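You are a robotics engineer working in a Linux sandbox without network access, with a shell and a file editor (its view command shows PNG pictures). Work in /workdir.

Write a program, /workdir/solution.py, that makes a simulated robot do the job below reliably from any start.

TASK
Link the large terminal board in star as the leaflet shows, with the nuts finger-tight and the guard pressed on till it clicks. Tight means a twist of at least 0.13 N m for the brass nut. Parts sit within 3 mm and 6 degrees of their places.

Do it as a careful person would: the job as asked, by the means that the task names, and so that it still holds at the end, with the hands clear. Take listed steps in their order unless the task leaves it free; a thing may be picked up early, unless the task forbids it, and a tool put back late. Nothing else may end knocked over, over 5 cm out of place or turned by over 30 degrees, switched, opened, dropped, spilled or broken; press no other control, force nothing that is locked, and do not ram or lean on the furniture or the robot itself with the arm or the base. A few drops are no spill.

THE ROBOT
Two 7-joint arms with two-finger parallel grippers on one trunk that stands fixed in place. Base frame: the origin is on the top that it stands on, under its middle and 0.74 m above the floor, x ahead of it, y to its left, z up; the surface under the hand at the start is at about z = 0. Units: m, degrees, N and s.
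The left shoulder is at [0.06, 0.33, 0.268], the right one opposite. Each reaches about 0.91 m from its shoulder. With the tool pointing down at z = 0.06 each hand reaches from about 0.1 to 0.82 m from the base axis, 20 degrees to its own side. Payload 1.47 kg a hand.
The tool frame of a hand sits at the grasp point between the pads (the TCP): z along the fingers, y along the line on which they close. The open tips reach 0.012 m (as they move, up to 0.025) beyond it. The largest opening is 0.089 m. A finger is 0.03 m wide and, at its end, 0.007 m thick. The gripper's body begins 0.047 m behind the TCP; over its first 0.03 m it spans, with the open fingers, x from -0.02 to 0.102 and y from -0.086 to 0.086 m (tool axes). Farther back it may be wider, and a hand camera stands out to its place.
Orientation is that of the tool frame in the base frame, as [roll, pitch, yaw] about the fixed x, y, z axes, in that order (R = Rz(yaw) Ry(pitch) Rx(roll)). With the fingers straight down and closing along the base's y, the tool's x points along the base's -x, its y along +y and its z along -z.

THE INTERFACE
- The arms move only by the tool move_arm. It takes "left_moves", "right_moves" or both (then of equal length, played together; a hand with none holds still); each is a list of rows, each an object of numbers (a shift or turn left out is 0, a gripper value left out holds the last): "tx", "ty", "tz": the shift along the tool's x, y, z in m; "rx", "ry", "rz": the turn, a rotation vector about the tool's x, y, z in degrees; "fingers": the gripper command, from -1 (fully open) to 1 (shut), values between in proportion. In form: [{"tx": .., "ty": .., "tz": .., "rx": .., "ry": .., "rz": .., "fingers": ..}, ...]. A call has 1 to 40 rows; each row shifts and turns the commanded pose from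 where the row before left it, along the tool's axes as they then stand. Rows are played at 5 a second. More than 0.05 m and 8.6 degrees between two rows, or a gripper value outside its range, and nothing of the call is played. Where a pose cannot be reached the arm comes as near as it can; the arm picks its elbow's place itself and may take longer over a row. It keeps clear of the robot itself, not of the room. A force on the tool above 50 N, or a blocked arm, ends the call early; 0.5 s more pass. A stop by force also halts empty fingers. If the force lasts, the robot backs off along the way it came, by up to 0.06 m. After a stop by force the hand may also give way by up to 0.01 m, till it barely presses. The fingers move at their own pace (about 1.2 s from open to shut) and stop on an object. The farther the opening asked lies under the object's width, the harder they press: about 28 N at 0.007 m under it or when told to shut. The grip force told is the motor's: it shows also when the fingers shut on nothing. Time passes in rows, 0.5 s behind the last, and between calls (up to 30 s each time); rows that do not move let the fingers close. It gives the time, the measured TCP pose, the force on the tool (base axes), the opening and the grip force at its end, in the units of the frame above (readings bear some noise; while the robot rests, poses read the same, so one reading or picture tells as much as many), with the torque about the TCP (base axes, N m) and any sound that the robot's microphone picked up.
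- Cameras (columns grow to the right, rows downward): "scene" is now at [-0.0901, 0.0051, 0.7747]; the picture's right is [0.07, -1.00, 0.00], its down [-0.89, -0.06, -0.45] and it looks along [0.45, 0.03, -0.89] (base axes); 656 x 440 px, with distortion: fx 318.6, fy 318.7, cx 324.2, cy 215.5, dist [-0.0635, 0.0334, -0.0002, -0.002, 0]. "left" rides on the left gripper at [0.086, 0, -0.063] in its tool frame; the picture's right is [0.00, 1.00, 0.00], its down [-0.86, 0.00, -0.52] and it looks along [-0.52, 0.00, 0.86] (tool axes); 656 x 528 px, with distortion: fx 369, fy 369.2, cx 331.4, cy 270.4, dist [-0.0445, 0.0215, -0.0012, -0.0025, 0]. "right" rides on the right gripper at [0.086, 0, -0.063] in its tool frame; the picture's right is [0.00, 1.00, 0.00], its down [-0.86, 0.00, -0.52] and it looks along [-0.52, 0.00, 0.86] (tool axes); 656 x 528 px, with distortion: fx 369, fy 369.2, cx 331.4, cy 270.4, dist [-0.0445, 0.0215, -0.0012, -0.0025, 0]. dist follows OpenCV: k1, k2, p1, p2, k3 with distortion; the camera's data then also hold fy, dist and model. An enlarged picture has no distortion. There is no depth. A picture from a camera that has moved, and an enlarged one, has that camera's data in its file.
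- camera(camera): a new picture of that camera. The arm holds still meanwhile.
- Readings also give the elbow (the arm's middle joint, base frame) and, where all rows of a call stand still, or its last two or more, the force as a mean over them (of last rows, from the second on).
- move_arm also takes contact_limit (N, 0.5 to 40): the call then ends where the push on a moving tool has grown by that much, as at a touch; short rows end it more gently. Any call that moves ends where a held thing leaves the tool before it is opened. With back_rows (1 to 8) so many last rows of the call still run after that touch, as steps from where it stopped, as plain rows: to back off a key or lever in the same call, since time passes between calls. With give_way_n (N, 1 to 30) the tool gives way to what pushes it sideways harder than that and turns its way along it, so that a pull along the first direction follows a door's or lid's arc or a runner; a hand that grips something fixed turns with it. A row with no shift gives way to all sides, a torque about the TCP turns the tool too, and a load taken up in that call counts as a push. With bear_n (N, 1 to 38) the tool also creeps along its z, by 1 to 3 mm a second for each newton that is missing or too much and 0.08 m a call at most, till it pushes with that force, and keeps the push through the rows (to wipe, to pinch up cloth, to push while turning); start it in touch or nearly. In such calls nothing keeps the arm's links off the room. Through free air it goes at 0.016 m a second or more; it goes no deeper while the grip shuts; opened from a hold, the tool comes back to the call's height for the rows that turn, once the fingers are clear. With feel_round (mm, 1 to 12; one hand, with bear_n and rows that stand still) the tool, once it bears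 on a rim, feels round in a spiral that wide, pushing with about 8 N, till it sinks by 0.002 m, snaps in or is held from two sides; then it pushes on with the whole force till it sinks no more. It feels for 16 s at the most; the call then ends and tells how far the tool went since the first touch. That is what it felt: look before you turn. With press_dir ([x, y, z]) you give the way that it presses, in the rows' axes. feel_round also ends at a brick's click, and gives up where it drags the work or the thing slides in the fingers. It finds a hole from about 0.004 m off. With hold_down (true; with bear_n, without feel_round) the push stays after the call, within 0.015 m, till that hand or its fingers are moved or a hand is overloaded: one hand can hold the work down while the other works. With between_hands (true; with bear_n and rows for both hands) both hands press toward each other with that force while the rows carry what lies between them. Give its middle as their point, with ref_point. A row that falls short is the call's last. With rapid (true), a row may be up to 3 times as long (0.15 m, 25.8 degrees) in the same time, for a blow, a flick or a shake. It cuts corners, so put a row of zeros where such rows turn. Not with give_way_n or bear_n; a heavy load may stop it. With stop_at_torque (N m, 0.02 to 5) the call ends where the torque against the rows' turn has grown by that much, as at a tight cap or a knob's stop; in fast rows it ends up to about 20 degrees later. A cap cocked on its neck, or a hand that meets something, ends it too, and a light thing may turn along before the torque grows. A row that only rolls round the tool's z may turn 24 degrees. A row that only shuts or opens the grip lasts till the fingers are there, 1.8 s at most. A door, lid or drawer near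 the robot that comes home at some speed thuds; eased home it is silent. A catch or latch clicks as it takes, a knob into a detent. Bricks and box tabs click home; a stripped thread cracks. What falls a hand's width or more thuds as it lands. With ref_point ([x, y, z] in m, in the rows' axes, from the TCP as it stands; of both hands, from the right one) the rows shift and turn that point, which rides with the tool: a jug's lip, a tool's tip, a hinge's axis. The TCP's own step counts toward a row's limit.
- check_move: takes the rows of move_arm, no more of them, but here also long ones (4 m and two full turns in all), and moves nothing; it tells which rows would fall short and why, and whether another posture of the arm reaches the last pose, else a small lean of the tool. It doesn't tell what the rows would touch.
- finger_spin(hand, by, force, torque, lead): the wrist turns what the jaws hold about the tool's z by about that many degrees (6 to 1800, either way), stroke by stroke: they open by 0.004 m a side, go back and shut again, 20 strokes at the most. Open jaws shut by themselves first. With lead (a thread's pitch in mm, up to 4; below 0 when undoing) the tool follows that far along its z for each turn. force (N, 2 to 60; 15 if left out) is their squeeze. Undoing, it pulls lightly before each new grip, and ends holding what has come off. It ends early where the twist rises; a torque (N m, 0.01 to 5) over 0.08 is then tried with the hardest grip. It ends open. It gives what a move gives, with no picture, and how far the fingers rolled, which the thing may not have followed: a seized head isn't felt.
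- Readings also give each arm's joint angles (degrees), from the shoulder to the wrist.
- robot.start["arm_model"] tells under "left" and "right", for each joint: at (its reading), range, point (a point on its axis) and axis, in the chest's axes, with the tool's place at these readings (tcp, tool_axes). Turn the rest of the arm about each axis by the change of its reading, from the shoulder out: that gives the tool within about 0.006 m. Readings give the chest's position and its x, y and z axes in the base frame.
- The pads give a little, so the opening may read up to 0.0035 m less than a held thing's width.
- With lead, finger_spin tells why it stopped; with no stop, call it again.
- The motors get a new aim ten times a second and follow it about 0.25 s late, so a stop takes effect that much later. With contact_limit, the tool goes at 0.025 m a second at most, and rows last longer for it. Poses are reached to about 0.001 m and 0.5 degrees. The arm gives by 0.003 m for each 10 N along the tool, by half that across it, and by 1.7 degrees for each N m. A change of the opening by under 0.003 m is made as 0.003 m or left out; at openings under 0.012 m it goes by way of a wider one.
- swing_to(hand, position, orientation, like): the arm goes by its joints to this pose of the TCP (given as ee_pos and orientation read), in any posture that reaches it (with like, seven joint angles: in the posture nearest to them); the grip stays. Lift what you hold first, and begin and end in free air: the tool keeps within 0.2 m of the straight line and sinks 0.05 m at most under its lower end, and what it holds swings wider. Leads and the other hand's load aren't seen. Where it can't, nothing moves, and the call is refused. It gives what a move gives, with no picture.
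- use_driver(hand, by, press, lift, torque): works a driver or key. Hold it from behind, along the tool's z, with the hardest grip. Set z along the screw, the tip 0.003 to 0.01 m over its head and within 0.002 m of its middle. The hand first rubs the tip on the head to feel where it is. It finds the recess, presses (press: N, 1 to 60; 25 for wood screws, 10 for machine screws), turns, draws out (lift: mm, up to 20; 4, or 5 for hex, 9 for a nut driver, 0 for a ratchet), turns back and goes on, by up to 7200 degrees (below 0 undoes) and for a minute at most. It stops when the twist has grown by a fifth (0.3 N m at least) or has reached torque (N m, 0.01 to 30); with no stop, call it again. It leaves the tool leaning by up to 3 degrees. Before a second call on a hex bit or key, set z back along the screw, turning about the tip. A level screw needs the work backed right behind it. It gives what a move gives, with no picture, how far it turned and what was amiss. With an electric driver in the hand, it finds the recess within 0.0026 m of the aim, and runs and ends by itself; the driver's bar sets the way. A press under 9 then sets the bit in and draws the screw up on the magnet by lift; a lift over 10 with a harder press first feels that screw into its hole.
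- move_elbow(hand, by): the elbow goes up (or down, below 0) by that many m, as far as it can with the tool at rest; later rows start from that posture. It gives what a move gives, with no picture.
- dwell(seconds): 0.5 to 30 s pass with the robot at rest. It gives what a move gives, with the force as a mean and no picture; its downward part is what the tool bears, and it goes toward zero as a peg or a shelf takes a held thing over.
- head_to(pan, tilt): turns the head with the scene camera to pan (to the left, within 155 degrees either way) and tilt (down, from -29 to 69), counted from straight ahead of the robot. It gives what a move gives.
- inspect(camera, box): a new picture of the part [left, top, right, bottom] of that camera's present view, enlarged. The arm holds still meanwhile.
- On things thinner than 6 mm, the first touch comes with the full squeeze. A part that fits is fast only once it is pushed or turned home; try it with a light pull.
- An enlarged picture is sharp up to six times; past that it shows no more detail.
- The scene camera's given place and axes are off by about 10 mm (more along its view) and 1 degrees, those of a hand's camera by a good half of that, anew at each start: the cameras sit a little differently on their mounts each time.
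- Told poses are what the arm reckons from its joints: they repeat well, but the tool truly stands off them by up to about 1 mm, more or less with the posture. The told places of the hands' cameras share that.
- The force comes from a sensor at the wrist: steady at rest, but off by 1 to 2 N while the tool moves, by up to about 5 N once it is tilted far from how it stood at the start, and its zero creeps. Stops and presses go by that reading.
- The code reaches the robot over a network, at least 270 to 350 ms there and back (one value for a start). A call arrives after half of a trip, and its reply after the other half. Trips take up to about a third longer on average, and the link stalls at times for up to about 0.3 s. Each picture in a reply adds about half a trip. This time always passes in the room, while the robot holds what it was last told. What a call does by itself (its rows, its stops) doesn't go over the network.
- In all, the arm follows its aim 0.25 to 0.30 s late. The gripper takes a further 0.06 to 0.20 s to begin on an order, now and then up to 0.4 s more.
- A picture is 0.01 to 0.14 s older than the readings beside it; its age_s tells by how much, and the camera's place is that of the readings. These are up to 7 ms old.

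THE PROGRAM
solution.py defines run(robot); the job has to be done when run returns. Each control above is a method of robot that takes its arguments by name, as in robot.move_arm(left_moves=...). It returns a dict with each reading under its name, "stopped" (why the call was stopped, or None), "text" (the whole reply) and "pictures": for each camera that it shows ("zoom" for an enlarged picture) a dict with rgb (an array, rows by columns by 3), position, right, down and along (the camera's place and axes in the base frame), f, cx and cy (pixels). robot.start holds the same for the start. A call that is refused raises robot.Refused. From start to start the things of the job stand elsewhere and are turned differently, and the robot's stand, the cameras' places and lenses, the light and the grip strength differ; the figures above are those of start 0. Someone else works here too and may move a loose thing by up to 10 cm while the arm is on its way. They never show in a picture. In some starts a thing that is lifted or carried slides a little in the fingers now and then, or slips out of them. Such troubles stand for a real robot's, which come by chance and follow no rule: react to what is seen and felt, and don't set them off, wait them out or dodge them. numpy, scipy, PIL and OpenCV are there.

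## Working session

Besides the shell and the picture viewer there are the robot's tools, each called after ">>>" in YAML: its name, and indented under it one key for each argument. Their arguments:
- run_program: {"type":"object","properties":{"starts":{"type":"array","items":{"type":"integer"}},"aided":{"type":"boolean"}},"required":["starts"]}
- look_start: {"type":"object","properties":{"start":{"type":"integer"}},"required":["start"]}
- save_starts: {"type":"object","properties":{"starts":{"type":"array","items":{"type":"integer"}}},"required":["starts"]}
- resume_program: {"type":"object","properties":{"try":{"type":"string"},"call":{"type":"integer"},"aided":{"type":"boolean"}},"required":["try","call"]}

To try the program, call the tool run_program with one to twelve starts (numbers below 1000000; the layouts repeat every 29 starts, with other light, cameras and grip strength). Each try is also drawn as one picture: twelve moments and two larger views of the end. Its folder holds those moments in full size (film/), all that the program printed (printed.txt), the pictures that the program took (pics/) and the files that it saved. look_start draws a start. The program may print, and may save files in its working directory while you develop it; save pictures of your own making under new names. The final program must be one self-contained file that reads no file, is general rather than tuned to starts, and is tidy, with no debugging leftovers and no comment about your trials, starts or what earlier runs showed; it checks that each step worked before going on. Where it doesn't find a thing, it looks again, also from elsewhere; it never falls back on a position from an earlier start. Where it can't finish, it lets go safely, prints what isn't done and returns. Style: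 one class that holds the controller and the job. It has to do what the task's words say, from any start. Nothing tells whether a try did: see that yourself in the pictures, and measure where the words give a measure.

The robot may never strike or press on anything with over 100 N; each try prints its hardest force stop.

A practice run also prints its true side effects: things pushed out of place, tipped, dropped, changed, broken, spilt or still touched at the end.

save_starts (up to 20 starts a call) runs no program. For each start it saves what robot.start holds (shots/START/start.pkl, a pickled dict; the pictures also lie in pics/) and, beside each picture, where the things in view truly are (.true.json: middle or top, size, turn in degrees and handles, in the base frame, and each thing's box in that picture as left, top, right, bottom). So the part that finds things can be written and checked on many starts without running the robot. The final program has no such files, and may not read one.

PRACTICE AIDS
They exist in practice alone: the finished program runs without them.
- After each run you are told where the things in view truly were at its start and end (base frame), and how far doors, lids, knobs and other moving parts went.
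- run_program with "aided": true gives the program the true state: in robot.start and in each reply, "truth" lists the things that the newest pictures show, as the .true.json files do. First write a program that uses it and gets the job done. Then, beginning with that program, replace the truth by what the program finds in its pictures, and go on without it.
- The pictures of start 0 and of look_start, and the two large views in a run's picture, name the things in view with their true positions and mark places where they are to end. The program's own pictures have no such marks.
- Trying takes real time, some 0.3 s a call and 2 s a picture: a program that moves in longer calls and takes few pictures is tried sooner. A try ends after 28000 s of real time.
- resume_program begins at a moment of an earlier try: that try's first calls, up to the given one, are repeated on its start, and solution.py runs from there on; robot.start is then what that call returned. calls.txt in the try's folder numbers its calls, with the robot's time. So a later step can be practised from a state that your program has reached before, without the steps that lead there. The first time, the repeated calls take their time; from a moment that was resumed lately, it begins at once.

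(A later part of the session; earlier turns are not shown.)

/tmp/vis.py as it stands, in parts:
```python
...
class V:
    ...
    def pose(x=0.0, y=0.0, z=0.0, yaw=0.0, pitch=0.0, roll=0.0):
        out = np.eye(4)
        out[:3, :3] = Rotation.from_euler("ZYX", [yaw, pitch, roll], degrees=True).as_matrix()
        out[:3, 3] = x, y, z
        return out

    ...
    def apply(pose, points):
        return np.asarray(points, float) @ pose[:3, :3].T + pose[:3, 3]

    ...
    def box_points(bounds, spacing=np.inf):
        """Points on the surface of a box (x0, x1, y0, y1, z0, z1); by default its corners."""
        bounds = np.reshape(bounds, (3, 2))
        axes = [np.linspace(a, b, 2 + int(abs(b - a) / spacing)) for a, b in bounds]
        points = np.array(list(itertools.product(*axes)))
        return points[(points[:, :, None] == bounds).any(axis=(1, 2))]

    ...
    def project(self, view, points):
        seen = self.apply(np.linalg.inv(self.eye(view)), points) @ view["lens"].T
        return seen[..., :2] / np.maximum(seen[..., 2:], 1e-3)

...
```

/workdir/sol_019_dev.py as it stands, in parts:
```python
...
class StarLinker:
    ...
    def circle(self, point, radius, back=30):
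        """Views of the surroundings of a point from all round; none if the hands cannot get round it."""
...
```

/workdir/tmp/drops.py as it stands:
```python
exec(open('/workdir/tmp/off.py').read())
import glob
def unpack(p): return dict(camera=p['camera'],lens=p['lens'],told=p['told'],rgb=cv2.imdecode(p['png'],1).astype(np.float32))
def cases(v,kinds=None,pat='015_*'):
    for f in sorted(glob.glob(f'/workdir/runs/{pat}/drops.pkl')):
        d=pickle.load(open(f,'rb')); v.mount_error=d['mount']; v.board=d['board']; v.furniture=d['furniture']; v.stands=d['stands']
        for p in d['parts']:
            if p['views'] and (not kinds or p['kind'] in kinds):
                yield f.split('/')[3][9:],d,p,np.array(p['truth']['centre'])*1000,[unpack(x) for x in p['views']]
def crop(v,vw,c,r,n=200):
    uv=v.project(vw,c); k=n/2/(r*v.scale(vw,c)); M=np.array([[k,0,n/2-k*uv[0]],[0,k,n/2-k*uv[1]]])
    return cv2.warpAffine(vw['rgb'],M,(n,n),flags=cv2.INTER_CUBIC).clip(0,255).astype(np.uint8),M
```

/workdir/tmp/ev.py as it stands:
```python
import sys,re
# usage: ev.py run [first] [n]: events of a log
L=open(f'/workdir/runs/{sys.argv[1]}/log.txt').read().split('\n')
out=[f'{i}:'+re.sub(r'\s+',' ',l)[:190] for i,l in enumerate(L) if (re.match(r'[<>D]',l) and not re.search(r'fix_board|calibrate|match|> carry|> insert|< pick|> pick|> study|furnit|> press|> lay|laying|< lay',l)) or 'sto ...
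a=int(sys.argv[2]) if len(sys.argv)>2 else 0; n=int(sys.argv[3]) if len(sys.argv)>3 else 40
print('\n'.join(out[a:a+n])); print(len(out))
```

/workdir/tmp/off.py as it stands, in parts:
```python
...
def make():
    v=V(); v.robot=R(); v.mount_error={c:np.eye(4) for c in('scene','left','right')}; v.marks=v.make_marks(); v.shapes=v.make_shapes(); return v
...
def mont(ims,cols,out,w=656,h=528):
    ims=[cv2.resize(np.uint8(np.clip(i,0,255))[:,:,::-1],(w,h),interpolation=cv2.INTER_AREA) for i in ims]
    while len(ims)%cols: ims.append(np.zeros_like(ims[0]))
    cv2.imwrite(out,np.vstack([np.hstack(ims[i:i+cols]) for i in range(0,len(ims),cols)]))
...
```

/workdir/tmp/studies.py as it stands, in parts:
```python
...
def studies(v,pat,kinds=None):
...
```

>>> run_program:
  starts: [155,156,157,159,160,161,162,163,164,165]
  aided: true

```text
start 155: the program ran to its end; ended at 1672 s after 875 calls; force stops 0; side effects: none; picture: runs/020_start155/film.png
truly, at the start (base frame, m): star link middle [0.29, 0.21, 0.018], turned 0.0 degrees; phase barrier middle [0.245, -0.202, 0.03], turned -90.0 degrees; phase barrier middle [0.245, -0.258, 0.03], turned -90.0 degrees; brass nut middle [0.385, 0.193, 0.005], turned -134.0 degrees; brass nut middle [0.203, 0.234, 0.005], turned 72.0 degrees; brass nut middle [0.317, 0.158, 0.005], turned -78.0 degrees; finger guard middle [0.131, -0.021, 0.016], turned -146.0 degrees; leaflet middle [0.546, 0.137, 0.133], turned -89.0 degrees
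truly, at the end (base frame, m): star link middle [0.284, 0.21, 0.008], turned -92.0 degrees; phase barrier middle [0.285, 0.023, 0.06], turned -90.0 degrees; phase barrier middle [0.285, -0.022, 0.06], turned -90.0 degrees; brass nut middle [0.332, 0.0, 0.061], turned -120.0 degrees; brass nut middle [0.332, -0.045, 0.061], turned 60.0 degrees; brass nut middle [0.333, 0.045, 0.061], turned -118.0 degrees; finger guard middle [0.333, 0.0, 0.053], turned -90.0 degrees
FAILED link the link could not be picked up
The board is linked in star.
t 1671.6 calls 875 astray []

start 156: the program ran to its end; ended at 3278 s after 1740 calls; force stops 0; side effects: none; picture: runs/020_start156/film.png
truly, at the start (base frame, m): star link middle [0.29, 0.16, 0.018], turned 0.0 degrees; phase barrier middle [0.245, -0.252, 0.03], turned -90.0 degrees; phase barrier middle [0.245, -0.308, 0.03], turned -90.0 degrees; brass nut middle [0.139, -0.015, 0.005], turned -87.0 degrees; brass nut middle [0.14, 0.108, 0.005], turned -10.0 degrees; brass nut middle [0.348, 0.343, 0.005], turned 104.0 degrees; finger guard middle [0.446, -0.043, 0.016], turned -76.0 degrees; leaflet middle [0.661, -0.063, 0.133], turned -97.0 degrees
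truly, at the end (base frame, m): star link middle [0.314, -0.054, 0.045], turned 90.0 degrees; phase barrier middle [0.285, -0.028, 0.06], turned -90.0 degrees; phase barrier middle [0.285, -0.073, 0.06], turned -90.0 degrees; brass nut middle [0.333, -0.005, 0.061], turned 180.0 degrees; brass nut middle [0.333, -0.095, 0.061], turned 60.0 degrees; finger guard middle [0.334, -0.049, 0.057], turned -90.0 degrees
FAILED link the link could not be picked up
The board is linked in star.
t 3278.2 calls 1740 astray []

start 157: the program ran to its end; ended at 1591 s after 769 calls; force stops 0; side effects: none; picture: runs/020_start157/film.png
truly, at the start (base frame, m): star link middle [0.29, 0.16, 0.018], turned 0.0 degrees; phase barrier middle [0.245, -0.252, 0.03], turned -90.0 degrees; phase barrier middle [0.245, -0.308, 0.03], turned -90.0 degrees; brass nut middle [0.17, -0.119, 0.005], turned -112.0 degrees; brass nut middle [0.302, 0.113, 0.005], turned -120.0 degrees; brass nut middle [0.43, 0.022, 0.005], turned 41.0 degrees; finger guard middle [0.339, -0.359, 0.016], turned -173.0 degrees; leaflet middle [0.617, -0.067, 0.133], turned -104.0 degrees
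truly, at the end (base frame, m): star link middle [0.332, -0.049, 0.046], turned 90.0 degrees; phase barrier middle [0.285, -0.027, 0.06], turned -90.0 degrees; phase barrier middle [0.285, -0.073, 0.06], turned -90.0 degrees; brass nut middle [0.332, -0.05, 0.061], turned -120.0 degrees; brass nut middle [0.333, -0.095, 0.061], turned 60.0 degrees; brass nut middle [0.336, 0.032, 0.025], turned -135.0 degrees; finger guard middle [0.331, -0.048, 0.055], turned -90.0 degrees
FAILED nut dev: search cut short
The board is linked in star.
t 1590.8 calls 769 astray []

start 159: the program ran to its end; ended at 1640 s after 813 calls; force stops 0; side effects: none; picture: runs/020_start159/film.png
truly, at the start (base frame, m): star link middle [0.34, 0.26, 0.018], turned 0.0 degrees; phase barrier middle [0.295, -0.152, 0.03], turned -90.0 degrees; phase barrier middle [0.295, -0.208, 0.03], turned -90.0 degrees; brass nut middle [0.495, 0.41, 0.005], turned 31.0 degrees; brass nut middle [0.464, 0.187, 0.005], turned -36.0 degrees; brass nut middle [0.334, 0.399, 0.005], turned 9.0 degrees; finger guard middle [0.53, 0.005, 0.016], turned 19.0 degrees; leaflet middle [0.722, 0.017, 0.133], turned -92.0 degrees
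truly, at the end (base frame, m): star link middle [0.382, 0.05, 0.046], turned -91.0 degrees; phase barrier middle [0.335, 0.072, 0.06], turned -90.0 degrees; phase barrier middle [0.335, 0.027, 0.06], turned -90.0 degrees; brass nut middle [0.383, 0.005, 0.061], turned -3.0 degrees; brass nut middle [0.382, 0.05, 0.061], turned -120.0 degrees; finger guard middle [0.485, -0.127, 0.016], turned 19.0 degrees
FAILED nut dev: search cut short
FAILED guard the guard could not be fitted
The board is linked in star.
t 1639.5 calls 813 astray []

start 160: the program ran to its end; ended at 890 s after 459 calls; force stops 0; side effects: none; picture: runs/020_start160/film.png
truly, at the start (base frame, m): star link middle [0.34, 0.11, 0.018], turned 0.0 degrees; phase barrier middle [0.295, -0.302, 0.03], turned -90.0 degrees; phase barrier middle [0.295, -0.358, 0.03], turned -90.0 degrees; brass nut middle [0.301, 0.194, 0.005], turned 39.0 degrees; brass nut middle [0.467, 0.058, 0.005], turned 46.0 degrees; brass nut middle [0.38, 0.198, 0.005], turned 130.0 degrees; finger guard middle [0.519, -0.425, 0.016], turned -178.0 degrees; leaflet middle [0.647, -0.131, 0.133], turned -94.0 degrees
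truly, at the end (base frame, m): star link middle [0.383, -0.101, 0.046], turned -90.0 degrees; phase barrier middle [0.335, -0.078, 0.06], turned -90.0 degrees; phase barrier middle [0.335, -0.122, 0.06], turned -90.0 degrees; brass nut middle [0.382, -0.145, 0.061], turned 0.0 degrees; brass nut middle [0.382, -0.055, 0.061], turned 59.0 degrees; finger guard middle [0.383, -0.101, 0.055], turned -90.0 degrees
The board is linked in star.
t 889.4 calls 459 astray []

start 161: the program ran to its end; ended at 1553 s after 785 calls; force stops 0; side effects: none; picture: runs/020_start161/film.png
truly, at the start (base frame, m): star link middle [0.34, 0.06, 0.018], turned 0.0 degrees; phase barrier middle [0.295, -0.352, 0.03], turned -90.0 degrees; phase barrier middle [0.295, -0.408, 0.03], turned -90.0 degrees; brass nut middle [0.302, 0.114, 0.005], turned -166.0 degrees; brass nut middle [0.188, 0.09, 0.005], turned -164.0 degrees; brass nut middle [0.483, -0.117, 0.005], turned 30.0 degrees; finger guard middle [0.452, -0.361, 0.016], turned -167.0 degrees; leaflet middle [0.727, -0.187, 0.133], turned -91.0 degrees
truly, at the end (base frame, m): star link middle [0.336, 0.065, 0.008], turned -81.0 degrees; phase barrier middle [0.335, -0.128, 0.06], turned -90.0 degrees; phase barrier middle [0.335, -0.172, 0.06], turned -90.0 degrees; brass nut middle [0.302, 0.114, 0.005], turned -166.0 degrees; brass nut middle [0.188, 0.09, 0.005], turned -164.0 degrees; brass nut middle [0.421, -0.105, 0.025], turned 89.0 degrees; finger guard middle [0.383, -0.15, 0.053], turned -90.0 degrees
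FAILED link the link could not be picked up
FAILED nut the right arm is held up
FAILED nut the right arm is held up
FAILED nut the right arm is held up
The board is linked in star.
t 1553.1 calls 785 astray []

start 162: the program ran to its end; ended at 1044 s after 522 calls; force stops 0; side effects: none; picture: runs/020_start162/film.png
truly, at the start (base frame, m): star link middle [0.34, 0.26, 0.018], turned 0.0 degrees; phase barrier middle [0.295, -0.152, 0.03], turned -90.0 degrees; phase barrier middle [0.295, -0.208, 0.03], turned -90.0 degrees; brass nut middle [0.183, 0.055, 0.005], turned -43.0 degrees; brass nut middle [0.252, 0.249, 0.005], turned -70.0 degrees; brass nut middle [0.388, 0.323, 0.005], turned 96.0 degrees; finger guard middle [0.41, -0.152, 0.016], turned 45.0 degrees; leaflet middle [0.595, -0.061, 0.133], turned -90.0 degrees
truly, at the end (base frame, m): star link middle [0.383, 0.05, 0.046], turned -90.0 degrees; phase barrier middle [0.335, 0.072, 0.06], turned 90.0 degrees; phase barrier middle [0.335, 0.028, 0.06], turned -90.0 degrees; brass nut middle [0.382, 0.095, 0.061], turned -61.0 degrees; brass nut middle [0.382, 0.005, 0.061], turned 60.0 degrees; finger guard middle [0.382, 0.05, 0.053], turned 90.0 degrees
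The board is linked in star.
t 1043.6 calls 522 astray []

start 163: the program ran to its end; ended at 1166 s after 602 calls; force stops 0; side effects: none; picture: runs/020_start163/film.png
truly, at the start (base frame, m): star link middle [0.34, 0.11, 0.018], turned 0.0 degrees; phase barrier middle [0.295, -0.302, 0.03], turned -90.0 degrees; phase barrier middle [0.295, -0.358, 0.03], turned -90.0 degrees; brass nut middle [0.427, 0.217, 0.005], turned -45.0 degrees; brass nut middle [0.208, -0.022, 0.005], turned 152.0 degrees; brass nut middle [0.486, 0.036, 0.005], turned -94.0 degrees; finger guard middle [0.472, -0.396, 0.016], turned -99.0 degrees; leaflet middle [0.665, -0.047, 0.133], turned -97.0 degrees
truly, at the end (base frame, m): star link middle [0.382, -0.1, 0.046], turned -90.0 degrees; phase barrier middle [0.335, -0.077, 0.06], turned -90.0 degrees; phase barrier middle [0.335, -0.122, 0.06], turned -90.0 degrees; brass nut middle [0.382, -0.145, 0.061], turned -59.0 degrees; brass nut middle [0.382, -0.055, 0.061], turned -60.0 degrees; finger guard middle [0.383, -0.1, 0.053], turned -91.0 degrees
The board is linked in star.
t 1166.2 calls 602 astray []

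start 164: the program ran to its end; ended at 2874 s after 2209 calls; force stops 0; side effects: none; picture: runs/020_start164/film.png
truly, at the start (base frame, m): star link middle [0.34, 0.21, 0.018], turned 0.0 degrees; phase barrier middle [0.295, -0.202, 0.03], turned -90.0 degrees; phase barrier middle [0.295, -0.258, 0.03], turned -90.0 degrees; brass nut middle [0.437, 0.18, 0.005], turned 36.0 degrees; brass nut middle [0.45, 0.279, 0.005], turned -75.0 degrees; brass nut middle [0.228, 0.036, 0.005], turned -96.0 degrees; finger guard middle [0.104, -0.053, 0.016], turned 64.0 degrees; leaflet middle [0.679, -0.094, 0.133], turned -83.0 degrees
truly, at the end (base frame, m): star link middle [0.34, 0.209, 0.008], turned -85.0 degrees; phase barrier middle [0.335, 0.023, 0.06], turned 90.0 degrees; phase barrier middle [0.335, -0.022, 0.06], turned -90.0 degrees; brass nut middle [0.383, 0.0, 0.061], turned 0.0 degrees; brass nut middle [0.382, -0.045, 0.061], turned -120.0 degrees; brass nut middle [0.382, 0.045, 0.061], turned 1.0 degrees; finger guard middle [0.073, -0.02, 0.016], turned 74.0 degrees
FAILED link the link could not be picked up
FAILED guard the guard could not be picked up
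The board is linked in star.
t 2873.8 calls 2209 astray []

start 165: the program ran to its end; ended at 1584 s after 823 calls; force stops 0; side effects: none; picture: runs/020_start165/film.png
truly, at the start (base frame, m): star link middle [0.24, 0.16, 0.018], turned 0.0 degrees; phase barrier middle [0.195, -0.252, 0.03], turned -90.0 degrees; phase barrier middle [0.195, -0.308, 0.03], turned -90.0 degrees; brass nut middle [0.354, 0.139, 0.005], turned -48.0 degrees; brass nut middle [0.281, 0.212, 0.005], turned 165.0 degrees; brass nut middle [0.209, 0.114, 0.005], turned -42.0 degrees; finger guard middle [0.344, -0.334, 0.016], turned 157.0 degrees; leaflet middle [0.528, -0.006, 0.133], turned -86.0 degrees
truly, at the end (base frame, m): star link middle [0.282, -0.049, 0.046], turned -90.0 degrees; phase barrier middle [0.235, -0.028, 0.06], turned -90.0 degrees; phase barrier middle [0.235, -0.073, 0.06], turned -90.0 degrees; brass nut middle [0.282, -0.05, 0.061], turned 0.0 degrees; brass nut middle [0.282, -0.095, 0.061], turned 180.0 degrees; brass nut middle [0.282, -0.005, 0.061], turned -120.0 degrees; finger guard middle [0.283, -0.048, 0.055], turned -90.0 degrees
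The board is linked in star.
t 1583.6 calls 823 astray []
```

```bash
cd /workdir && python3 tmp/ev.py 020_start155 0 26; echo; python3 tmp/ev.py 020_start161 0 22; echo; python3 tmp/ev.py 020_start164 0 16
```

```text
32:> fit link [22.5 0. 45.5 90. 0. 0. ]
55:< plan_grasp link = left cost 15 gap 34 grip 0 [292.4 209.9 34. 179.7 0. 0. ] (0.6s)
59:< settle link = [0.81, [289.7 210.7 17.5 0.2 0. 0. ]] err [-0.3 0.7 -0.5] yaw 0.2 tilt 0 (0.2s)
60:< plan_grasp link = left cost 14 gap 34 grip 0 [ 289.7 210.7 34. -179.8 0. 0. ] (0.6s)
66:< take link = True (0.0s)
71:DROPPED link 11
72:< carry = None (0.1s)
95:< study = [284. 210.5 7.8 -91.3 0. 0.4] err [-0. 0.5 -0.2] yaw -0.3 tilt 0 q [0.88, 0.87] (10.3s)
96:< plan_grasp link = left cost 123 gap 34 grip 1 [284.7 248.5 32. 88.7 0. -0.4] (0.8s)
102:< take link = False (0.0s)
124:< study = [284. 210.6 8. 88.7 0. -0.6] err [ 0. 0.6 -0. ] yaw -0.3 tilt 0 q [0.87, 0.87] (11.0s)
125:< plan_grasp link = left cost 132 gap 34 grip 1 [284.6 248.6 32.1 -91.3 0. 0.6] (0.9s)
131:< take link = False (0.0s)
153:< study = [283.9 210.6 7.9 88.7 -0.1 -0.3] err [-0.1 0.6 -0.1] yaw -0.3 tilt 0 q [0.87, 0.85] (10.1s)
154:< plan_grasp link = left cost 139 gap 27 grip 1 [282.9 172.6 32. -91.3 0. 0.3] (0.9s)
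160:< take link = False (0.0s)
182:< study = [284. 210.6 7.8 -91.3 -0. 1. ] err [-0. 0.6 -0.2] yaw -0.3 tilt 0 q [0.86, 0.87] (10.2s)
183:< plan_grasp link = left cost 151 gap 27 grip 1 [282.7 172.6 32.1 88.7 0. -1. ] (1.5s)
184:< drags 0
190:< take link = False (0.0s)
212:< study = [284. 210.6 7.8 88.7 -0.1 -0.6] err [ 0. 0.6 -0.2] yaw -0.3 tilt 0 q [0.86, 0.84] (11.4s)
213:< plan_grasp link = left cost 169 gap 34 grip 1 [284.6 248.6 32. 88.7 -0. -0.6] (1.4s)
214:< drags 0
220:< take link = False (0.0s)
242:< study = [284. 210.6 7.7 -91.3 0.1 0.8] err [ 0. 0.6 -0.3] yaw -0.3 tilt 0 q [0.87, 0.85] (10.8s)
243:< plan_grasp link = left cost 179 gap 34 grip 1 [284.5 248.6 31.9 -91.3 0. 0.8] (1.4s)
139

32:> fit link [22.5 0. 45.5 90. 0. 0. ]
55:< plan_grasp link = left cost 17 gap 34 grip 0 [ 340.9 60.4 34. -179.9 0. 0. ] (0.8s)
59:< settle link = [0.83, [339.5 60.1 17.5 0.2 0. 0. ]] err [-0.5 0.1 -0.5] yaw 0.2 tilt 0 (0.1s)
60:< plan_grasp link = left cost 15 gap 34 grip 0 [ 339.5 60.1 34. -179.8 0. 0. ] (0.7s)
66:< take link = True (0.0s)
71:DROPPED link 11
72:< carry = None (0.1s)
95:< study = [335.3 65.5 7.6 -80.8 0. -0.3] err [-0.7 0.5 -0.4] yaw 0.2 tilt 0 q [0.83, 0.9] (10.6s)
96:< plan_grasp link = left cost 203 gap 34 grip 0 [335.4 65.5 25.7 99.2 0. 0.3] (1.6s)
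97:< drags 0
103:< take link = False (0.0s)
125:< study = [335.3 65.6 7.5 -80.9 -0.1 0.6] err [-0.7 0.6 -0.5] yaw 0.1 tilt 0 q [0.83, 0.9] (10.5s)
126:< plan_grasp link = left cost 216 gap 34 grip 0 [335.1 65.6 25.8 -80.9 0. 0.6] (1.6s)
127:< drags 0
133:< take link = False (0.0s)
155:< study = [335.2 65.6 7.8 -80.9 0. -0.1] err [-0.8 0.6 -0.2] yaw 0.1 tilt 0 q [0.82, 0.89] (10.3s)
156:< plan_grasp link = left cost 248 gap 34 grip 0 [335.3 65.6 25.7 -80.9 -0. -0.1] (1.7s)
162:< take link = False (0.0s)
184:< study = [335.4 65.5 7.7 -80.8 0. -0.1] err [-0.6 0.5 -0.3] yaw 0.2 tilt 0 q [0.82, 0.89] (10.6s)
185:< plan_grasp link = left cost 251 gap 34 grip 0 [335.4 65.5 25.6 99.2 0. 0.1] (1.8s)
186:< drags 0
192:< take link = False (0.0s)
110

32:> fit link [22.5 0. 45.5 90. 0. 0. ]
55:< plan_grasp link = left cost 15 gap 34 grip 0 [ 338.1 209.4 34. -179.8 0. 0. ] (0.5s)
59:< settle link = [0.79, [339.5 209.7 17.5 0.1 0. 0. ]] err [-0.5 -0.3 -0.5] yaw 0.1 tilt 0 (0.2s)
60:< plan_grasp link = left cost 14 gap 34 grip 0 [ 339.5 209.7 34. -179.9 0. 0. ] (0.4s)
66:< take link = True (0.0s)
71:DROPPED link 13
72:< carry = None (0.0s)
95:< study = [339.6 208.3 7.9 -84.5 0.1 0.1] err [-0.4 -0.7 -0.1] yaw 0.5 tilt 0 q [0.76, 0.88] (10.5s)
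96:< plan_grasp link = left cost 123 gap 34 grip 1 [343.2 170.5 32. 95.5 0. -0.1] (0.8s)
102:< take link = False (0.0s)
124:< study = [339.7 208.2 7.8 95.5 -0.1 -0.1] err [-0.3 -0.8 -0.2] yaw 0.5 tilt 0 q [0.76, 0.88] (9.9s)
125:< plan_grasp link = left cost 133 gap 34 grip 1 [343.3 170.4 31.8 -84.5 0. 0.1] (0.8s)
131:< take link = False (0.0s)
153:< study = [339.7 208.3 7.8 -84.5 0.1 0. ] err [-0.3 -0.7 -0.2] yaw 0.5 tilt 0 q [0.76, 0.88] (10.2s)
154:< plan_grasp link = left cost 168 gap 34 grip 1 [343.3 170.5 31.8 -84.5 0. 0. ] (1.6s)
160:< take link = False (0.0s)
179
```

```bash
cd /workdir && sed -n '97,103p;155,161p' runs/020_start155/log.txt | sed -E 's/ +/ /g' | cut -c1-200; sed -n '98,104p' runs/020_start161/log.txt | sed -E 's/ +/ /g' | cut -c1-200; sed -n '97,103p' runs/020_start164/log.txt | sed -E 's/ +/ /g' | cut -c1-200; ls runs/020_start155/pics | grep png | sed -n 22,45p | tr '\n' ' '; cat tmp/mont.py
```

```text
< plan_grasp link = left cost 123 gap 34 grip 1 [284.7 248.5 32. 88.7 0. -0.4] (0.8s)
 #94 t204 move_arm l [13] [304.2 248. 107.2 88.7 0.2 0.1] F [ 0. 0. -0.3] g88.8 
 #95 t206 move_arm l [1] [284.2 248.5 106.5 88.7 0.3 -0.9] F [ 0.2 0.2 -0.4] g34.4 
 #96 t209 move_arm l [3] {'contact_limit': 8} [283.6 248.4 52.1 88.7 -0.3 -0.3] F [0.3 0.2 0.2] g34.4 
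 #97 t211 move_arm l [4] {'contact_limit': 8} [285. 248.2 40.9 88.7 -0.3 -0.2] F [-0.4 -0.2 1.1] g34.4 ["stopped in row 4 (left hand): the force on the tool changed by as much as was asked; the comman
 #98 t213 move_arm l [2] [283.8 248.8 107.1 88.8 0.3 -0.8] F [ 0.4 -0.2 0. ] g34.4 
< take link = False (0.0s)
< plan_grasp link = left cost 139 gap 27 grip 1 [282.9 172.6 32. -91.3 0. 0.3] (0.9s)
 #162 t327 move_arm l [6] [301.6 171.8 107.8 -91.3 -0.1 0.2] F [0.1 0.1 0.2] g88.8 
 #163 t329 move_arm l [1] [283.4 172.5 106.5 -91.2 0. 0.5] F [0.4 0.3 0.1] g26.9 
 #164 t332 move_arm l [3] {'contact_limit': 8} [282.3 172.6 51.7 -91.2 0.1 -0.1] F [0.1 0.3 0.1] g26.9 
 #165 t334 move_arm l [4] {'contact_limit': 8} [282.8 172.9 41.1 -91.7 -0. 0.4] F [-0.2 0.4 1. ] g26.9 ["stopped in row 4 (left hand): the force on the tool changed by as much as was asked; the comman
 #166 t335 move_arm l [2] [281.3 172.5 107.2 -91.2 -0.1 0.6] F [0.5 0.6 0.1] g26.9 
< take link = False (0.0s)
< drags 0
 #94 t202 move_arm l [16] [355.8 68.7 100.8 99.1 -0.1 0.8] F [ 0.5 -0.8 0.2] g88.8 
 #95 t203 move_arm l [1] [335.9 65.8 100. 99.1 0.3 -0.1] F [ 0.8 -0.4 -0.4] g33.7 
 #96 t207 move_arm l [3] {'contact_limit': 8} [335. 65.3 46.5 99.1 0.1 0.4] F [ 0.3 -0.6 -0.3] g33.7 
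 #97 t208 move_arm l [4] {'contact_limit': 8} [336.4 65.6 40.7 99.1 -0.3 0.2] F [-0.3 -0.3 1.4] g33.7 ["stopped in row 3 (left hand): the force on the tool changed by as much as was asked; the command
 #98 t210 move_arm l [2] [334.5 65.6 100.1 99.1 0.5 -0. ] F [-0.2 -0.5 -0.1] g33.7 
< take link = False (0.0s)
< plan_grasp link = left cost 123 gap 34 grip 1 [343.2 170.5 32. 95.5 0. -0.1] (0.8s)
 #94 t198 move_arm l [13] [362.9 171.1 106.5 95. 0. 0.3] F [ 0.5 -0.5 -0.6] g89.0 
 #95 t199 move_arm l [1] [343.3 171.2 107. 95.8 0. -0.6] F [ 0.6 -0.6 -0.1] g33.6 
 #96 t203 move_arm l [3] {'contact_limit': 8} [342.5 170.4 52.3 95.5 -0. 0.1] F [ 0.7 -0.3 -0.1] g33.6 
 #97 t205 move_arm l [4] {'contact_limit': 8} [343.8 170.5 40.4 95.5 -0.1 0. ] F [-0.2 0.1 1. ] g33.6 ["stopped in row 4 (left hand): the force on the tool changed by as much as was asked; the command
 #98 t206 move_arm l [2] [342.8 170.4 106.8 95.5 0.1 -0.4] F [ 0.7 -0.4 -0.4] g33.6 
< take link = False (0.0s)
071_left.png 087_left.png 091_left.png 094_left.png 098_left.png 102_left.png 103_zoom.png 106_left.png 107_zoom.png 111_left.png 112_zoom.png 115_left.png 116_zoom.png 127_left.png 130_left.png 133_left.png 137_left.png 141_left.png 142_zoom.png 145_left.png 146_zoom.png 149_left.png 150_zoom.png 154_left.png import sys,cv2,numpy as np
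out=sys.argv[1]; cols=int(sys.argv[2]); fs=sys.argv[3:]
ims=[]
for f in fs:
    rot=f.endswith('@'); f=f.rstrip('@')
    i=cv2.imread(f)
    if rot: i=i[::-1,::-1].copy()
    cv2.putText(i,f.split('/')[-1],(4,14),0,0.5,(0,255,255),1)
    ims.append(i)
H=max(i.shape[0] for i in ims);W=max(i.shape[1] for i in ims)
ims=[cv2.copyMakeBorder(i,0,H-i.shape[0],0,W-i.shape[1],0) for i in ims]
while len(ims)%cols: ims.append(np.zeros_like(ims[0]))
cv2.imwrite(out,np.vstack([np.hstack(ims[k:k+cols]) for k in range(0,len(ims),cols)]))
```

```bash
cd /workdir && p=runs/020_start155/pics; python3 tmp/mont.py /tmp/m.png 2 $p/103_zoom.png $p/107_zoom.png $p/112_zoom.png $p/116_zoom.png
```

```text
(no output)
```

View /tmp/m.png

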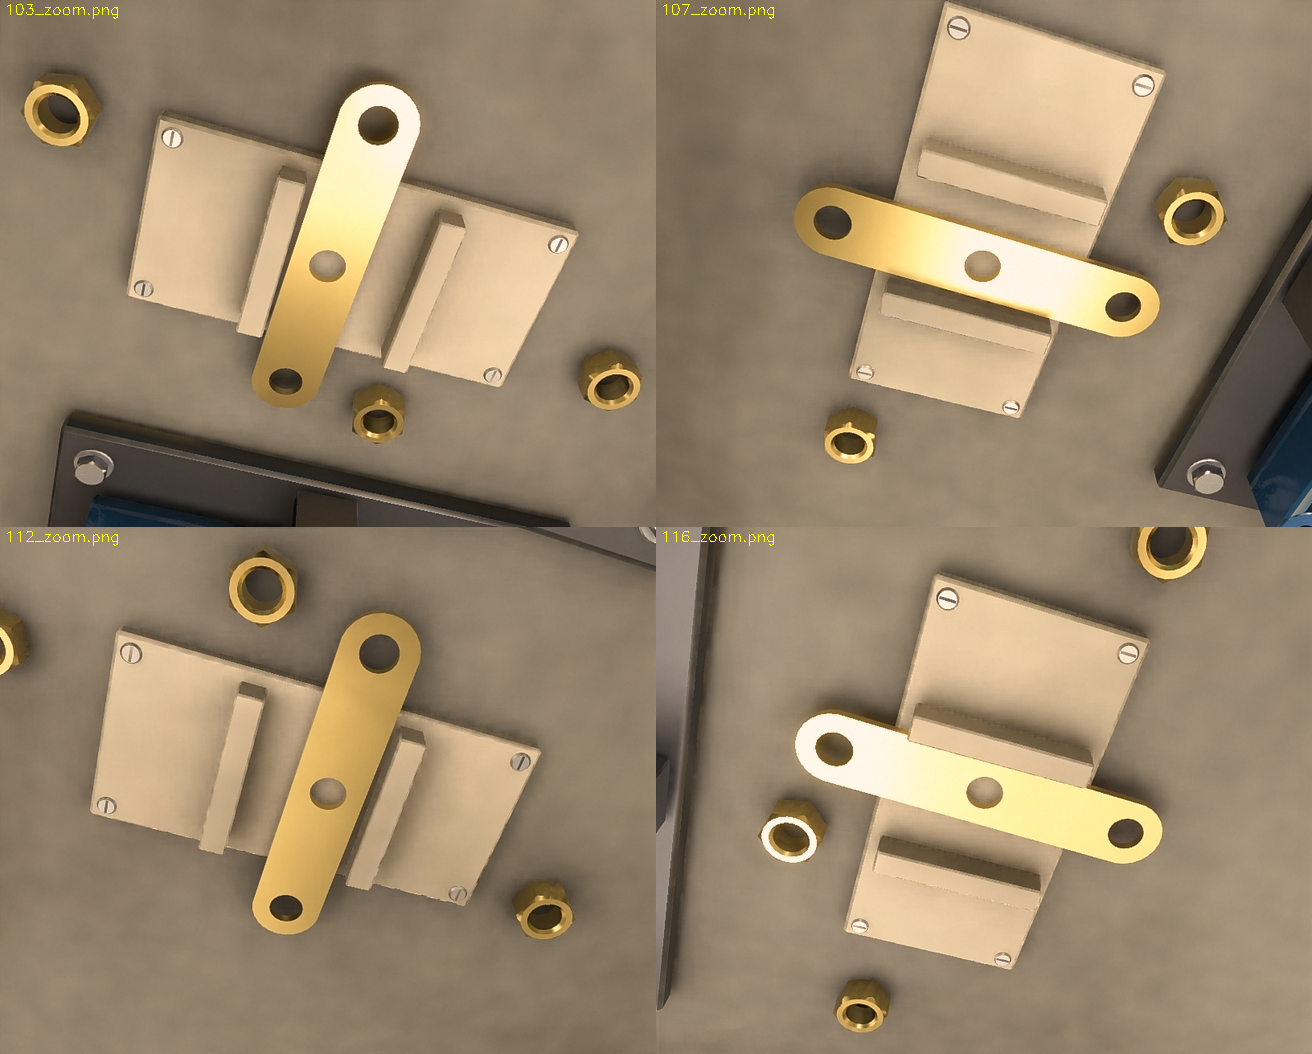

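```bash
cd /workdir && cat > tmp/stand.py <<'EOF'
exec(open('/workdir/tmp/studies.py').read())
v=make(); v.parts=lambda:[]
for s in studies(v,'020_start155',['link']):
    vs=s['get']('inspect'); break
fr=v.pose(290,210,17.5,0)
ims=[]
for vw in vs:
    im=np.uint8(vw['rgb']).copy()
    for b in [(-60, 60, -28, 28, -17.5, -11.5), (19, 25, -27, 27, -17.5, -1.5), (-25, -19, -27, 27, -17.5, -1.5)]:
        for p in v.project(vw,v.apply(fr,v.box_points(b))): cv2.circle(im,(int(p[0]),int(p[1])),2,(255,0,255),-1)
    ims.append(im)
mont(ims,2,'/tmp/m.png')
EOF
python3 tmp/stand.py; python3 tmp/ev.py 020_start156 4 40
```

```text
67:< take link = True (0.0s)
72:DROPPED link 15
73:< carry = None (0.1s)
96:< study = [283.6 128.5 8. 73.9 -5.8 1.6] err [-0.4 -1.5 -0. ] yaw -0.1 tilt 6 q [0.76, 0.84] (10.0s)
97:< plan_grasp link = left cost 139 gap 27 grip 1 [ 278.7 109.1 30. -106. -0. -1.6] (0.9s)
104:< take link = True (0.0s)
136:< study = [462.8 182.3 2.1 -20.1 -0.3 -1.2] err [-0.2 0.3 0.1] yaw -0.1 tilt 0 q [0.8, 0.91] (11.1s)
137:< plan_grasp link = left cost 23 gap 34 grip 0 [463. 182.8 26. 159.9 0. 1.2] (0.1s)
145:< take link = False (0.0s)
167:< study = [460.7 175.6 2.3 159.5 -0. 1. ] err [-0.3 -0.4 0.3] yaw 0.5 tilt 0 q [0.79, 0.9] (10.3s)
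168:< plan_grasp link = left cost 67 gap 34 grip 0 [460.8 176. 26. 159.5 0. 1. ] (0.1s)
176:< take link = False (0.0s)
198:< study = [456.4 165.8 1.9 159.6 0.7 0.1] err [-0.6 -0.2 -0.1] yaw -0.4 tilt 0 q [0.8, 0.9] (10.7s)
199:< plan_grasp link = left cost 89 gap 34 grip 1 [475.1 158.8 25.6 159.6 0. 0.1] (0.1s)
206:< take link = True (0.0s)
238:< study = [481.9 175. 2.4 -20.5 -0.6 -0.9] err [-0.1 0. 0.4] yaw 0.5 tilt 0 q [0.8, 0.91] (11.8s)
239:< plan_grasp link = left cost 21 gap 34 grip 0 [482. 175.3 25.9 159.5 0. 0.9] (0.1s)
244: #252 t511 move_arm l [1] [482.1 175.5 27.9 159.6 -0.2 1. ] F [-1.1 0.3 1. ] g11.5 ['stopped in row 1 (left hand): the held thing left the tool; the commanded pose is now the measured one']
247:< take link = False (0.0s)
269:< study = [481. 166.6 2.6 159.5 0.9 0.8] err [ 0. -0.4 0.6] yaw -0.5 tilt 0 q [0.79, 0.9] (10.6s)
270:< plan_grasp link = left cost 65 gap 34 grip 0 [481.1 166.9 25.9 159.5 0. 0.8] (0.1s)
278:< take link = False (0.0s)
300:< study = [482.7 173.1 1.9 -20.6 -0.4 -0.9] err [-0.3 0.1 -0.1] yaw 0.4 tilt 0 q [0.81, 0.9] (10.6s)
301:< plan_grasp link = left cost 88 gap 34 grip 1 [501.6 166.4 25.9 159.4 0. 0.9] (0.1s)
309:< take link = False (0.0s)
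331:< study = [481.9 168.9 1.6 -22.1 -0.1 -1. ] err [-0.1 -0.1 -0.4] yaw -0.1 tilt 0 q [0.79, 0.9] (9.6s)
332:< plan_grasp link = left cost 95 gap 34 grip 1 [446.8 183.6 26. 157.9 0. 1. ] (0.1s)
337: #360 t712 move_arm l [1] [447.4 183.8 27.8 158.2 -0.1 1. ] F [-1. 0. 0.8] g12.4 ['stopped in row 1 (left hand): the held thing left the tool; the commanded pose is now the measured one']
340:< take link = False (0.0s)
362:< study = [482.6 167.9 2.9 -22.3 -1. -0.2] err [ 0.6 -0.1 0.9] yaw -0.3 tilt 0 q [0.8, 0.92] (10.3s)
363:< plan_grasp link = left cost 90 gap 34 grip 1 [517.7 153.5 25.7 157.7 0. 0.2] (0.1s)
370:< take link = True (0.0s)
402:< study = [465.6 182. 2.2 -20.4 -0.4 -1.2] err [0.6 0. 0.2] yaw 0.6 tilt 0 q [0.8, 0.91] (10.3s)
403:< plan_grasp link = left cost 22 gap 34 grip 0 [465.8 182.5 26. 159.6 0. 1.2] (0.1s)
408: #437 t856 move_arm l [1] [466.6 182.6 28.3 159.9 0. 1.3] F [-0.7 0. 0.7] g11.5 ['stopped in row 1 (left hand): the held thing left the tool; the commanded pose is now the measured one']
411:< take link = False (0.0s)
433:< study = [464.3 175.9 2.3 160. -0.1 0.9] err [ 0.3 -0.1 0.3] yaw 0.0 tilt 0 q [0.81, 0.9] (10.1s)
434:< plan_grasp link = left cost 66 gap 34 grip 0 [464.4 176.2 25.9 160. 0. 0.9] (0.1s)
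439: #473 t923 move_arm l [1] [464.7 175.4 28.3 160. 0.2 0.8] F [-0.6 -0.3 0.7] g12.1 ['stopped in row 1 (left hand): the held thing left the tool; the commanded pose is now the measured one']
442:< take link = False (0.0s)
209
```

View /tmp/m.png

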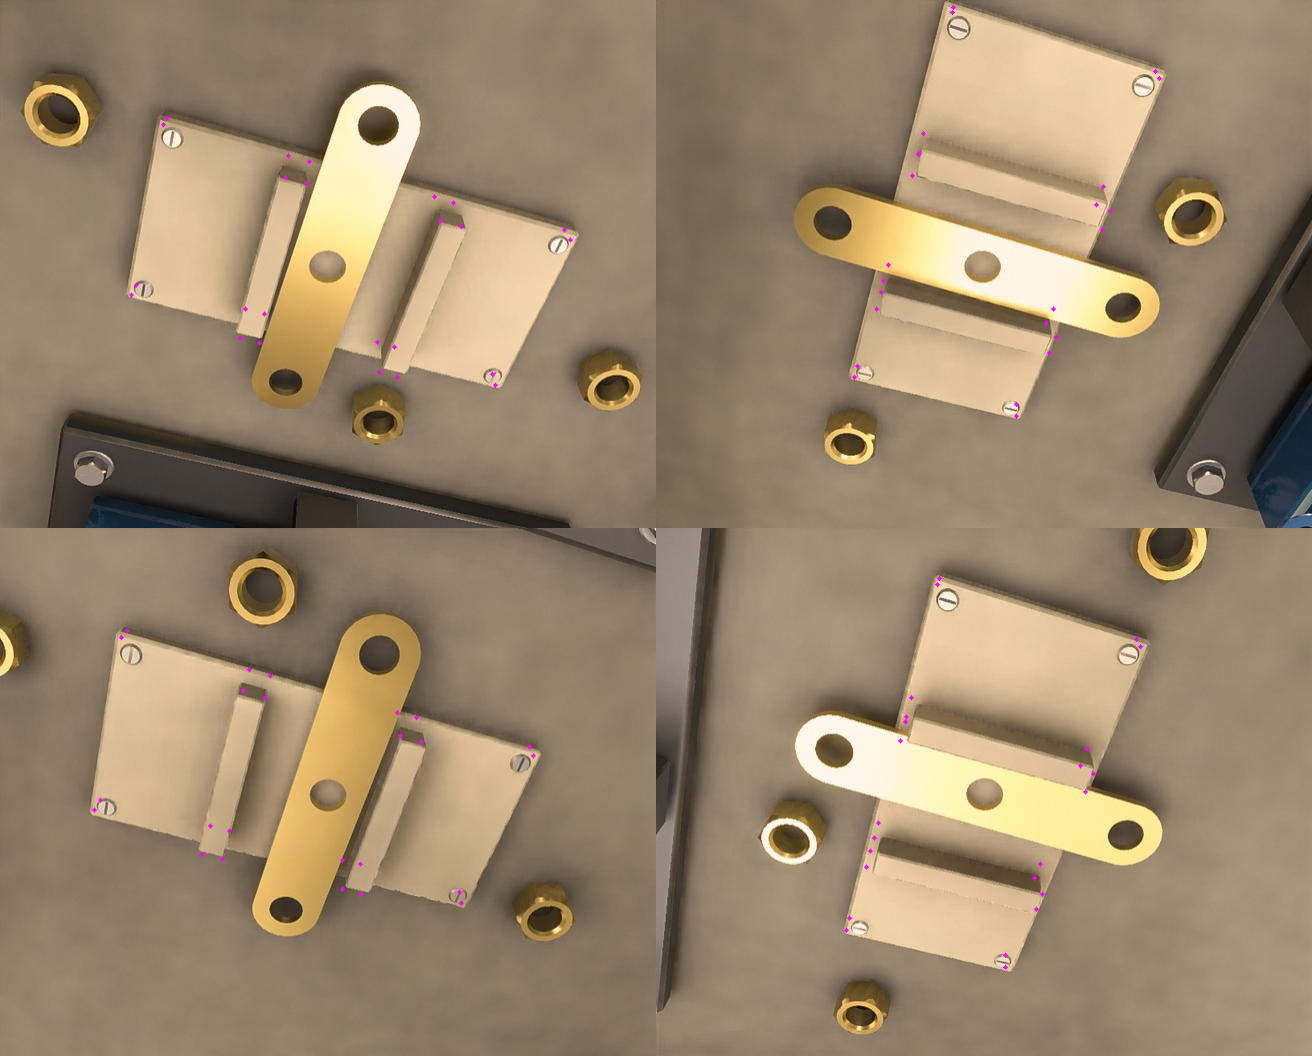

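```bash
cd /workdir && sed -n '138,146p;169,177p;200,207p;240,248p' runs/020_start156/log.txt | sed -E 's/ +/ /g' | cut -c1-200; python3 tmp/ev.py 020_start156 44 40 | cut -c1-150; grep -h -A5 "plan_grasp link.*grip 0 \[[^]]* 2[56]\.[0-9]* " runs/01[0-7]*/log.txt | grep -c "take link"
```

```text
< plan_grasp link = left cost 23 gap 34 grip 0 [463. 182.8 26. 159.9 0. 1.2] (0.1s)
 #135 t290 move_arm l [21] [470.2 203.4 100.5 159.9 -0.4 1. ] F [-0.4 -0.7 0.1] g88.7 
 #136 t292 move_arm l [1] [463.8 183.8 100.7 159.8 -0.1 1.2] F [-0.2 -0.6 -0.1] g34.1 
 #137 t295 move_arm l [3] {'contact_limit': 8} [463.3 183.9 45.8 159.8 0.3 1. ] F [-0.3 -0.7 0.5] g34.1 
 #138 t297 move_arm l [4] {'contact_limit': 8} [462.7 182.1 26.9 159.8 -0.1 1.2] F [ 0. -0.7 0.3] g34.1 
 #139 t298 move_arm l [1] [463.2 182.2 27.9 159.8 0. 1.1] F [0.1 0.1 3. ] g12.1 
 #140 t300 move_arm l [1] [462.7 182. 26.4 159.9 0. 1.1] F [-0.6 -0.2 0.1] g34.1 
 #141 t302 move_arm l [3] [463.7 184.7 101. 159.8 0.1 1.2] F [-0.4 0. 0.4] g34.1 
< take link = False (0.0s)
< plan_grasp link = left cost 67 gap 34 grip 0 [460.8 176. 26. 159.5 0. 1. ] (0.1s)
 #171 t357 move_arm l [21] [453.8 158.6 101. 159.7 -0.2 1.1] F [-0.8 -0.5 0.3] g88.7 
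 #172 t359 move_arm l [1] [461.5 177. 101.1 159.4 -0.1 1.3] F [-0.5 -0.3 0.6] g34.4 
 #173 t362 move_arm l [3] {'contact_limit': 8} [460.8 176.7 45.7 159.4 0.1 0.5] F [-0.3 -0.2 0. ] g34.4 
 #174 t364 move_arm l [4] {'contact_limit': 8} [461.7 175.6 26.6 159.4 -0.1 1.2] F [-0.2 0. 0.2] g34.4 
 #175 t366 move_arm l [1] [462.6 175.8 27.8 159.4 0. 1.1] F [-0.2 0.4 3.7] g12.4 
 #176 t367 move_arm l [1] [462. 175.6 27. 159.4 0.1 1.2] F [0. 0.3 2.9] g34.4 
 #177 t369 move_arm l [3] [460.1 177.5 100.3 159.4 0.1 1.2] F [-0.5 -0.3 0.4] g34.4 
< take link = False (0.0s)
< plan_grasp link = left cost 89 gap 34 grip 1 [475.1 158.8 25.6 159.6 0. 0.1] (0.1s)
 #207 t425 move_arm l [20] [467.6 140.3 100.8 159.4 -0.5 0.1] F [-0.7 0.1 0.1] g88.7 
 #208 t427 move_arm l [1] [474.7 159.6 100.4 159.4 0.2 0.3] F [-0.4 -0.1 0.2] g33.5 
 #209 t430 move_arm l [3] {'contact_limit': 8} [475.2 159. 45.7 159.9 0. -0.2] F [-0.3 -0.2 0.8] g33.5 
 #210 t432 move_arm l [4] {'contact_limit': 8} [475.9 158.4 25.4 159.4 0.2 0.3] F [-0.5 -0.4 0.3] g33.5 
 #211 t434 move_arm l [1] [475.8 158.4 25.5 159.4 0.2 0.3] F [-0.6 -0.2 0.5] g22.0 
 #212 t436 move_arm l [3] {'contact_limit': 20} [475.9 158.9 47.4 159.4 0.3 0.3] F [-0.1 0.2 -0.3] g22.0 
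< take link = True (0.0s)
< plan_grasp link = left cost 21 gap 34 grip 0 [482. 175.3 25.9 159.5 0. 0.9] (0.1s)
 #248 t502 move_arm l [21] [489.4 195.5 101.1 159.6 -0.3 0.7] F [-0.8 0. -0.1] g88.7 
 #249 t504 move_arm l [1] [482.6 175.9 100.9 159.5 -0.1 1.1] F [-0.3 0.3 0.1] g34.7 
 #250 t507 move_arm l [3] {'contact_limit': 8} [482.2 175.5 45.8 159.6 0.3 0.8] F [-0.4 -0.2 0.2] g34.7 
 #251 t509 move_arm l [4] {'contact_limit': 8} [482.3 175.1 26. 159.6 -0.2 1. ] F [-0.5 0.2 0.1] g34.7 
 #252 t511 move_arm l [1] [482.1 175.5 27.9 159.6 -0.2 1. ] F [-1.1 0.3 1. ] g11.5 ['stopped in row 1 (left hand): the held thing left the tool; the commanded pose is now the measured one']
 #253 t513 move_arm l [1] [482.2 175.4 27.8 159.6 -0.2 1. ] F [-0.7 0. -0.1] g33.5 
 #254 t514 move_arm l [3] [482.9 176.7 101.7 159.6 0.2 1.1] F [-0.3 0.3 0.2] g33.5 
< take link = False (0.0s)
464:< study = [463.7 170.2 2.8 159.1 0.9 1.2] err [ 0.7 -0.8 0.8] yaw 0.1 tilt 0 q [0.78, 0.91] (9.4s)
465:< plan_grasp link = left cost 87 gap 34 grip 1 [482.5 163.6 26. 159.1 -0. 1.2] (0.1s)
473:< take link = False (0.0s)
495:< study = [462.3 166.6 2.2 -22. 0.1 -1. ] err [ 0.3 -0.4 0.2] yaw -0.0 tilt 0 q [0.8, 0.91] (11.1s)
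496:< plan_grasp link = left cost 87 gap 34 grip 1 [443.9 174.5 26. 158. 0. 1. ] (0.1s)
504:< take link = False (0.0s)
526:< study = [462.3 162.8 2.4 -22. 0.1 -0.9] err [ 0.3 -0.2 0.4] yaw 0.0 tilt 0 q [0.8, 0.92] (10.6s)
527:< plan_grasp link = left cost 95 gap 34 grip 1 [497.7 149. 25.9 158. 0. 0.9] (0.1s)
535:< take link = False (0.0s)
557:< study = [465.5 171.8 2.1 -21.7 -0.1 -0.9] err [ 0.5 -0.2 0.1] yaw 0.3 tilt 0 q [0.82, 0.9] (10.7s)
558:< plan_grasp link = left cost 133 gap 34 grip 1 [484.2 164.8 25.9 158.3 0. 0.9] (0.1s)
566:< take link = False (0.0s)
588:< study = [465. 167.9 2.3 -23.3 0. -1. ] err [-0. -0.1 0.3] yaw -0.3 tilt 0 q [0.79, 0.91] (11.2s)
589:< plan_grasp link = left cost 138 gap 34 grip 1 [430.3 183.4 26. 156.7 0. 1. ] (0.1s)
594: #653 t1261 move_arm l [1] [430.9 183.6 28.2 156.8 0. 1.4] F [-1.3 -0.1 1.8] g12.1 ['stopped in row 1 (left hand): the held thing left the tool; t
597:< take link = False (0.0s)
619:< study = [464.6 164.6 2.2 157.3 -0.1 1. ] err [ 0.6 -0.4 0.2] yaw 0.3 tilt 0 q [0.79, 0.91] (10.2s)
620:< plan_grasp link = left cost 138 gap 34 grip 1 [499.9 150.3 26. 157.3 0. 1. ] (0.1s)
628:< take link = False (0.0s)
650:< study = [468.8 172.1 2.3 -25.3 0. -1. ] err [-0.2 0.1 0.3] yaw -0.3 tilt 0 q [0.81, 0.91] (10.2s)
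655:< plan_grasp link = right cost 25 gap 34 grip 0 [468.9 172.5 26. -25.3 0. -1. ] (0.3s)
663:< take link = False (0.0s)
691:< study = [473.5 180.1 2.6 154.6 0.2 0.7] err [0.5 0.1 0.6] yaw 0.6 tilt 0 q [0.82, 0.91] (12.6s)
692:< plan_grasp link = left cost 137 gap 34 grip 1 [439.3 196.7 25.9 154.6 0. 0.7] (0.1s)
697: #771 t1516 move_arm l [1] [440. 196.6 28.5 154.6 0. 0.7] F [-1.8 -0.3 1.8] g11.5 ['stopped in row 1 (left hand): the held thing left the tool; th
700:< take link = False (0.0s)
722:< study = [472.8 174.7 2.4 -23.5 -0.1 -0.6] err [-0.2 -0.3 0.4] yaw 0.5 tilt 0 q [0.79, 0.91] (12.8s)
727:< plan_grasp link = right cost 69 gap 34 grip 0 [472.9 175. 25.8 -23.5 -0. -0.6] (0.3s)
734:< take link = True (0.0s)
738: #816 t1617 move_arm r [1] {'contact_limit': 5} [330.9 -49.8 104.8 -89.7 0.1 -0. ] F [-0.5 -0.5 0.6] g11.5 ['stopped in row 1 (right hand): the he
739:< carry = None (0.1s)
762:< study = [313.4 -52.2 45. -89.9 0. -45.2] err [-1.6 -0.2 0. ] yaw 0.1 tilt 135 q [0.74, 0.77] (12.3s)
763:< plan_grasp link = none (0.0s)
764:< drags 0
786:< study = [313.3 -52.2 45.2 -89.9 0. -44.9] err [-1.7 -0.2 0.2] yaw 0.1 tilt 135 q [0.72, 0.78] (11.7s)
787:< plan_grasp link = none (0.0s)
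788:< drags 0
810:< study = [313.4 -52.2 45.2 -89.9 -0.1 -44.8] err [-1.6 -0.2 0.2] yaw 0.1 tilt 135 q [0.72, 0.76] (11.4s)
811:< plan_grasp link = none (0.0s)
812:< drags 0
209
6
```

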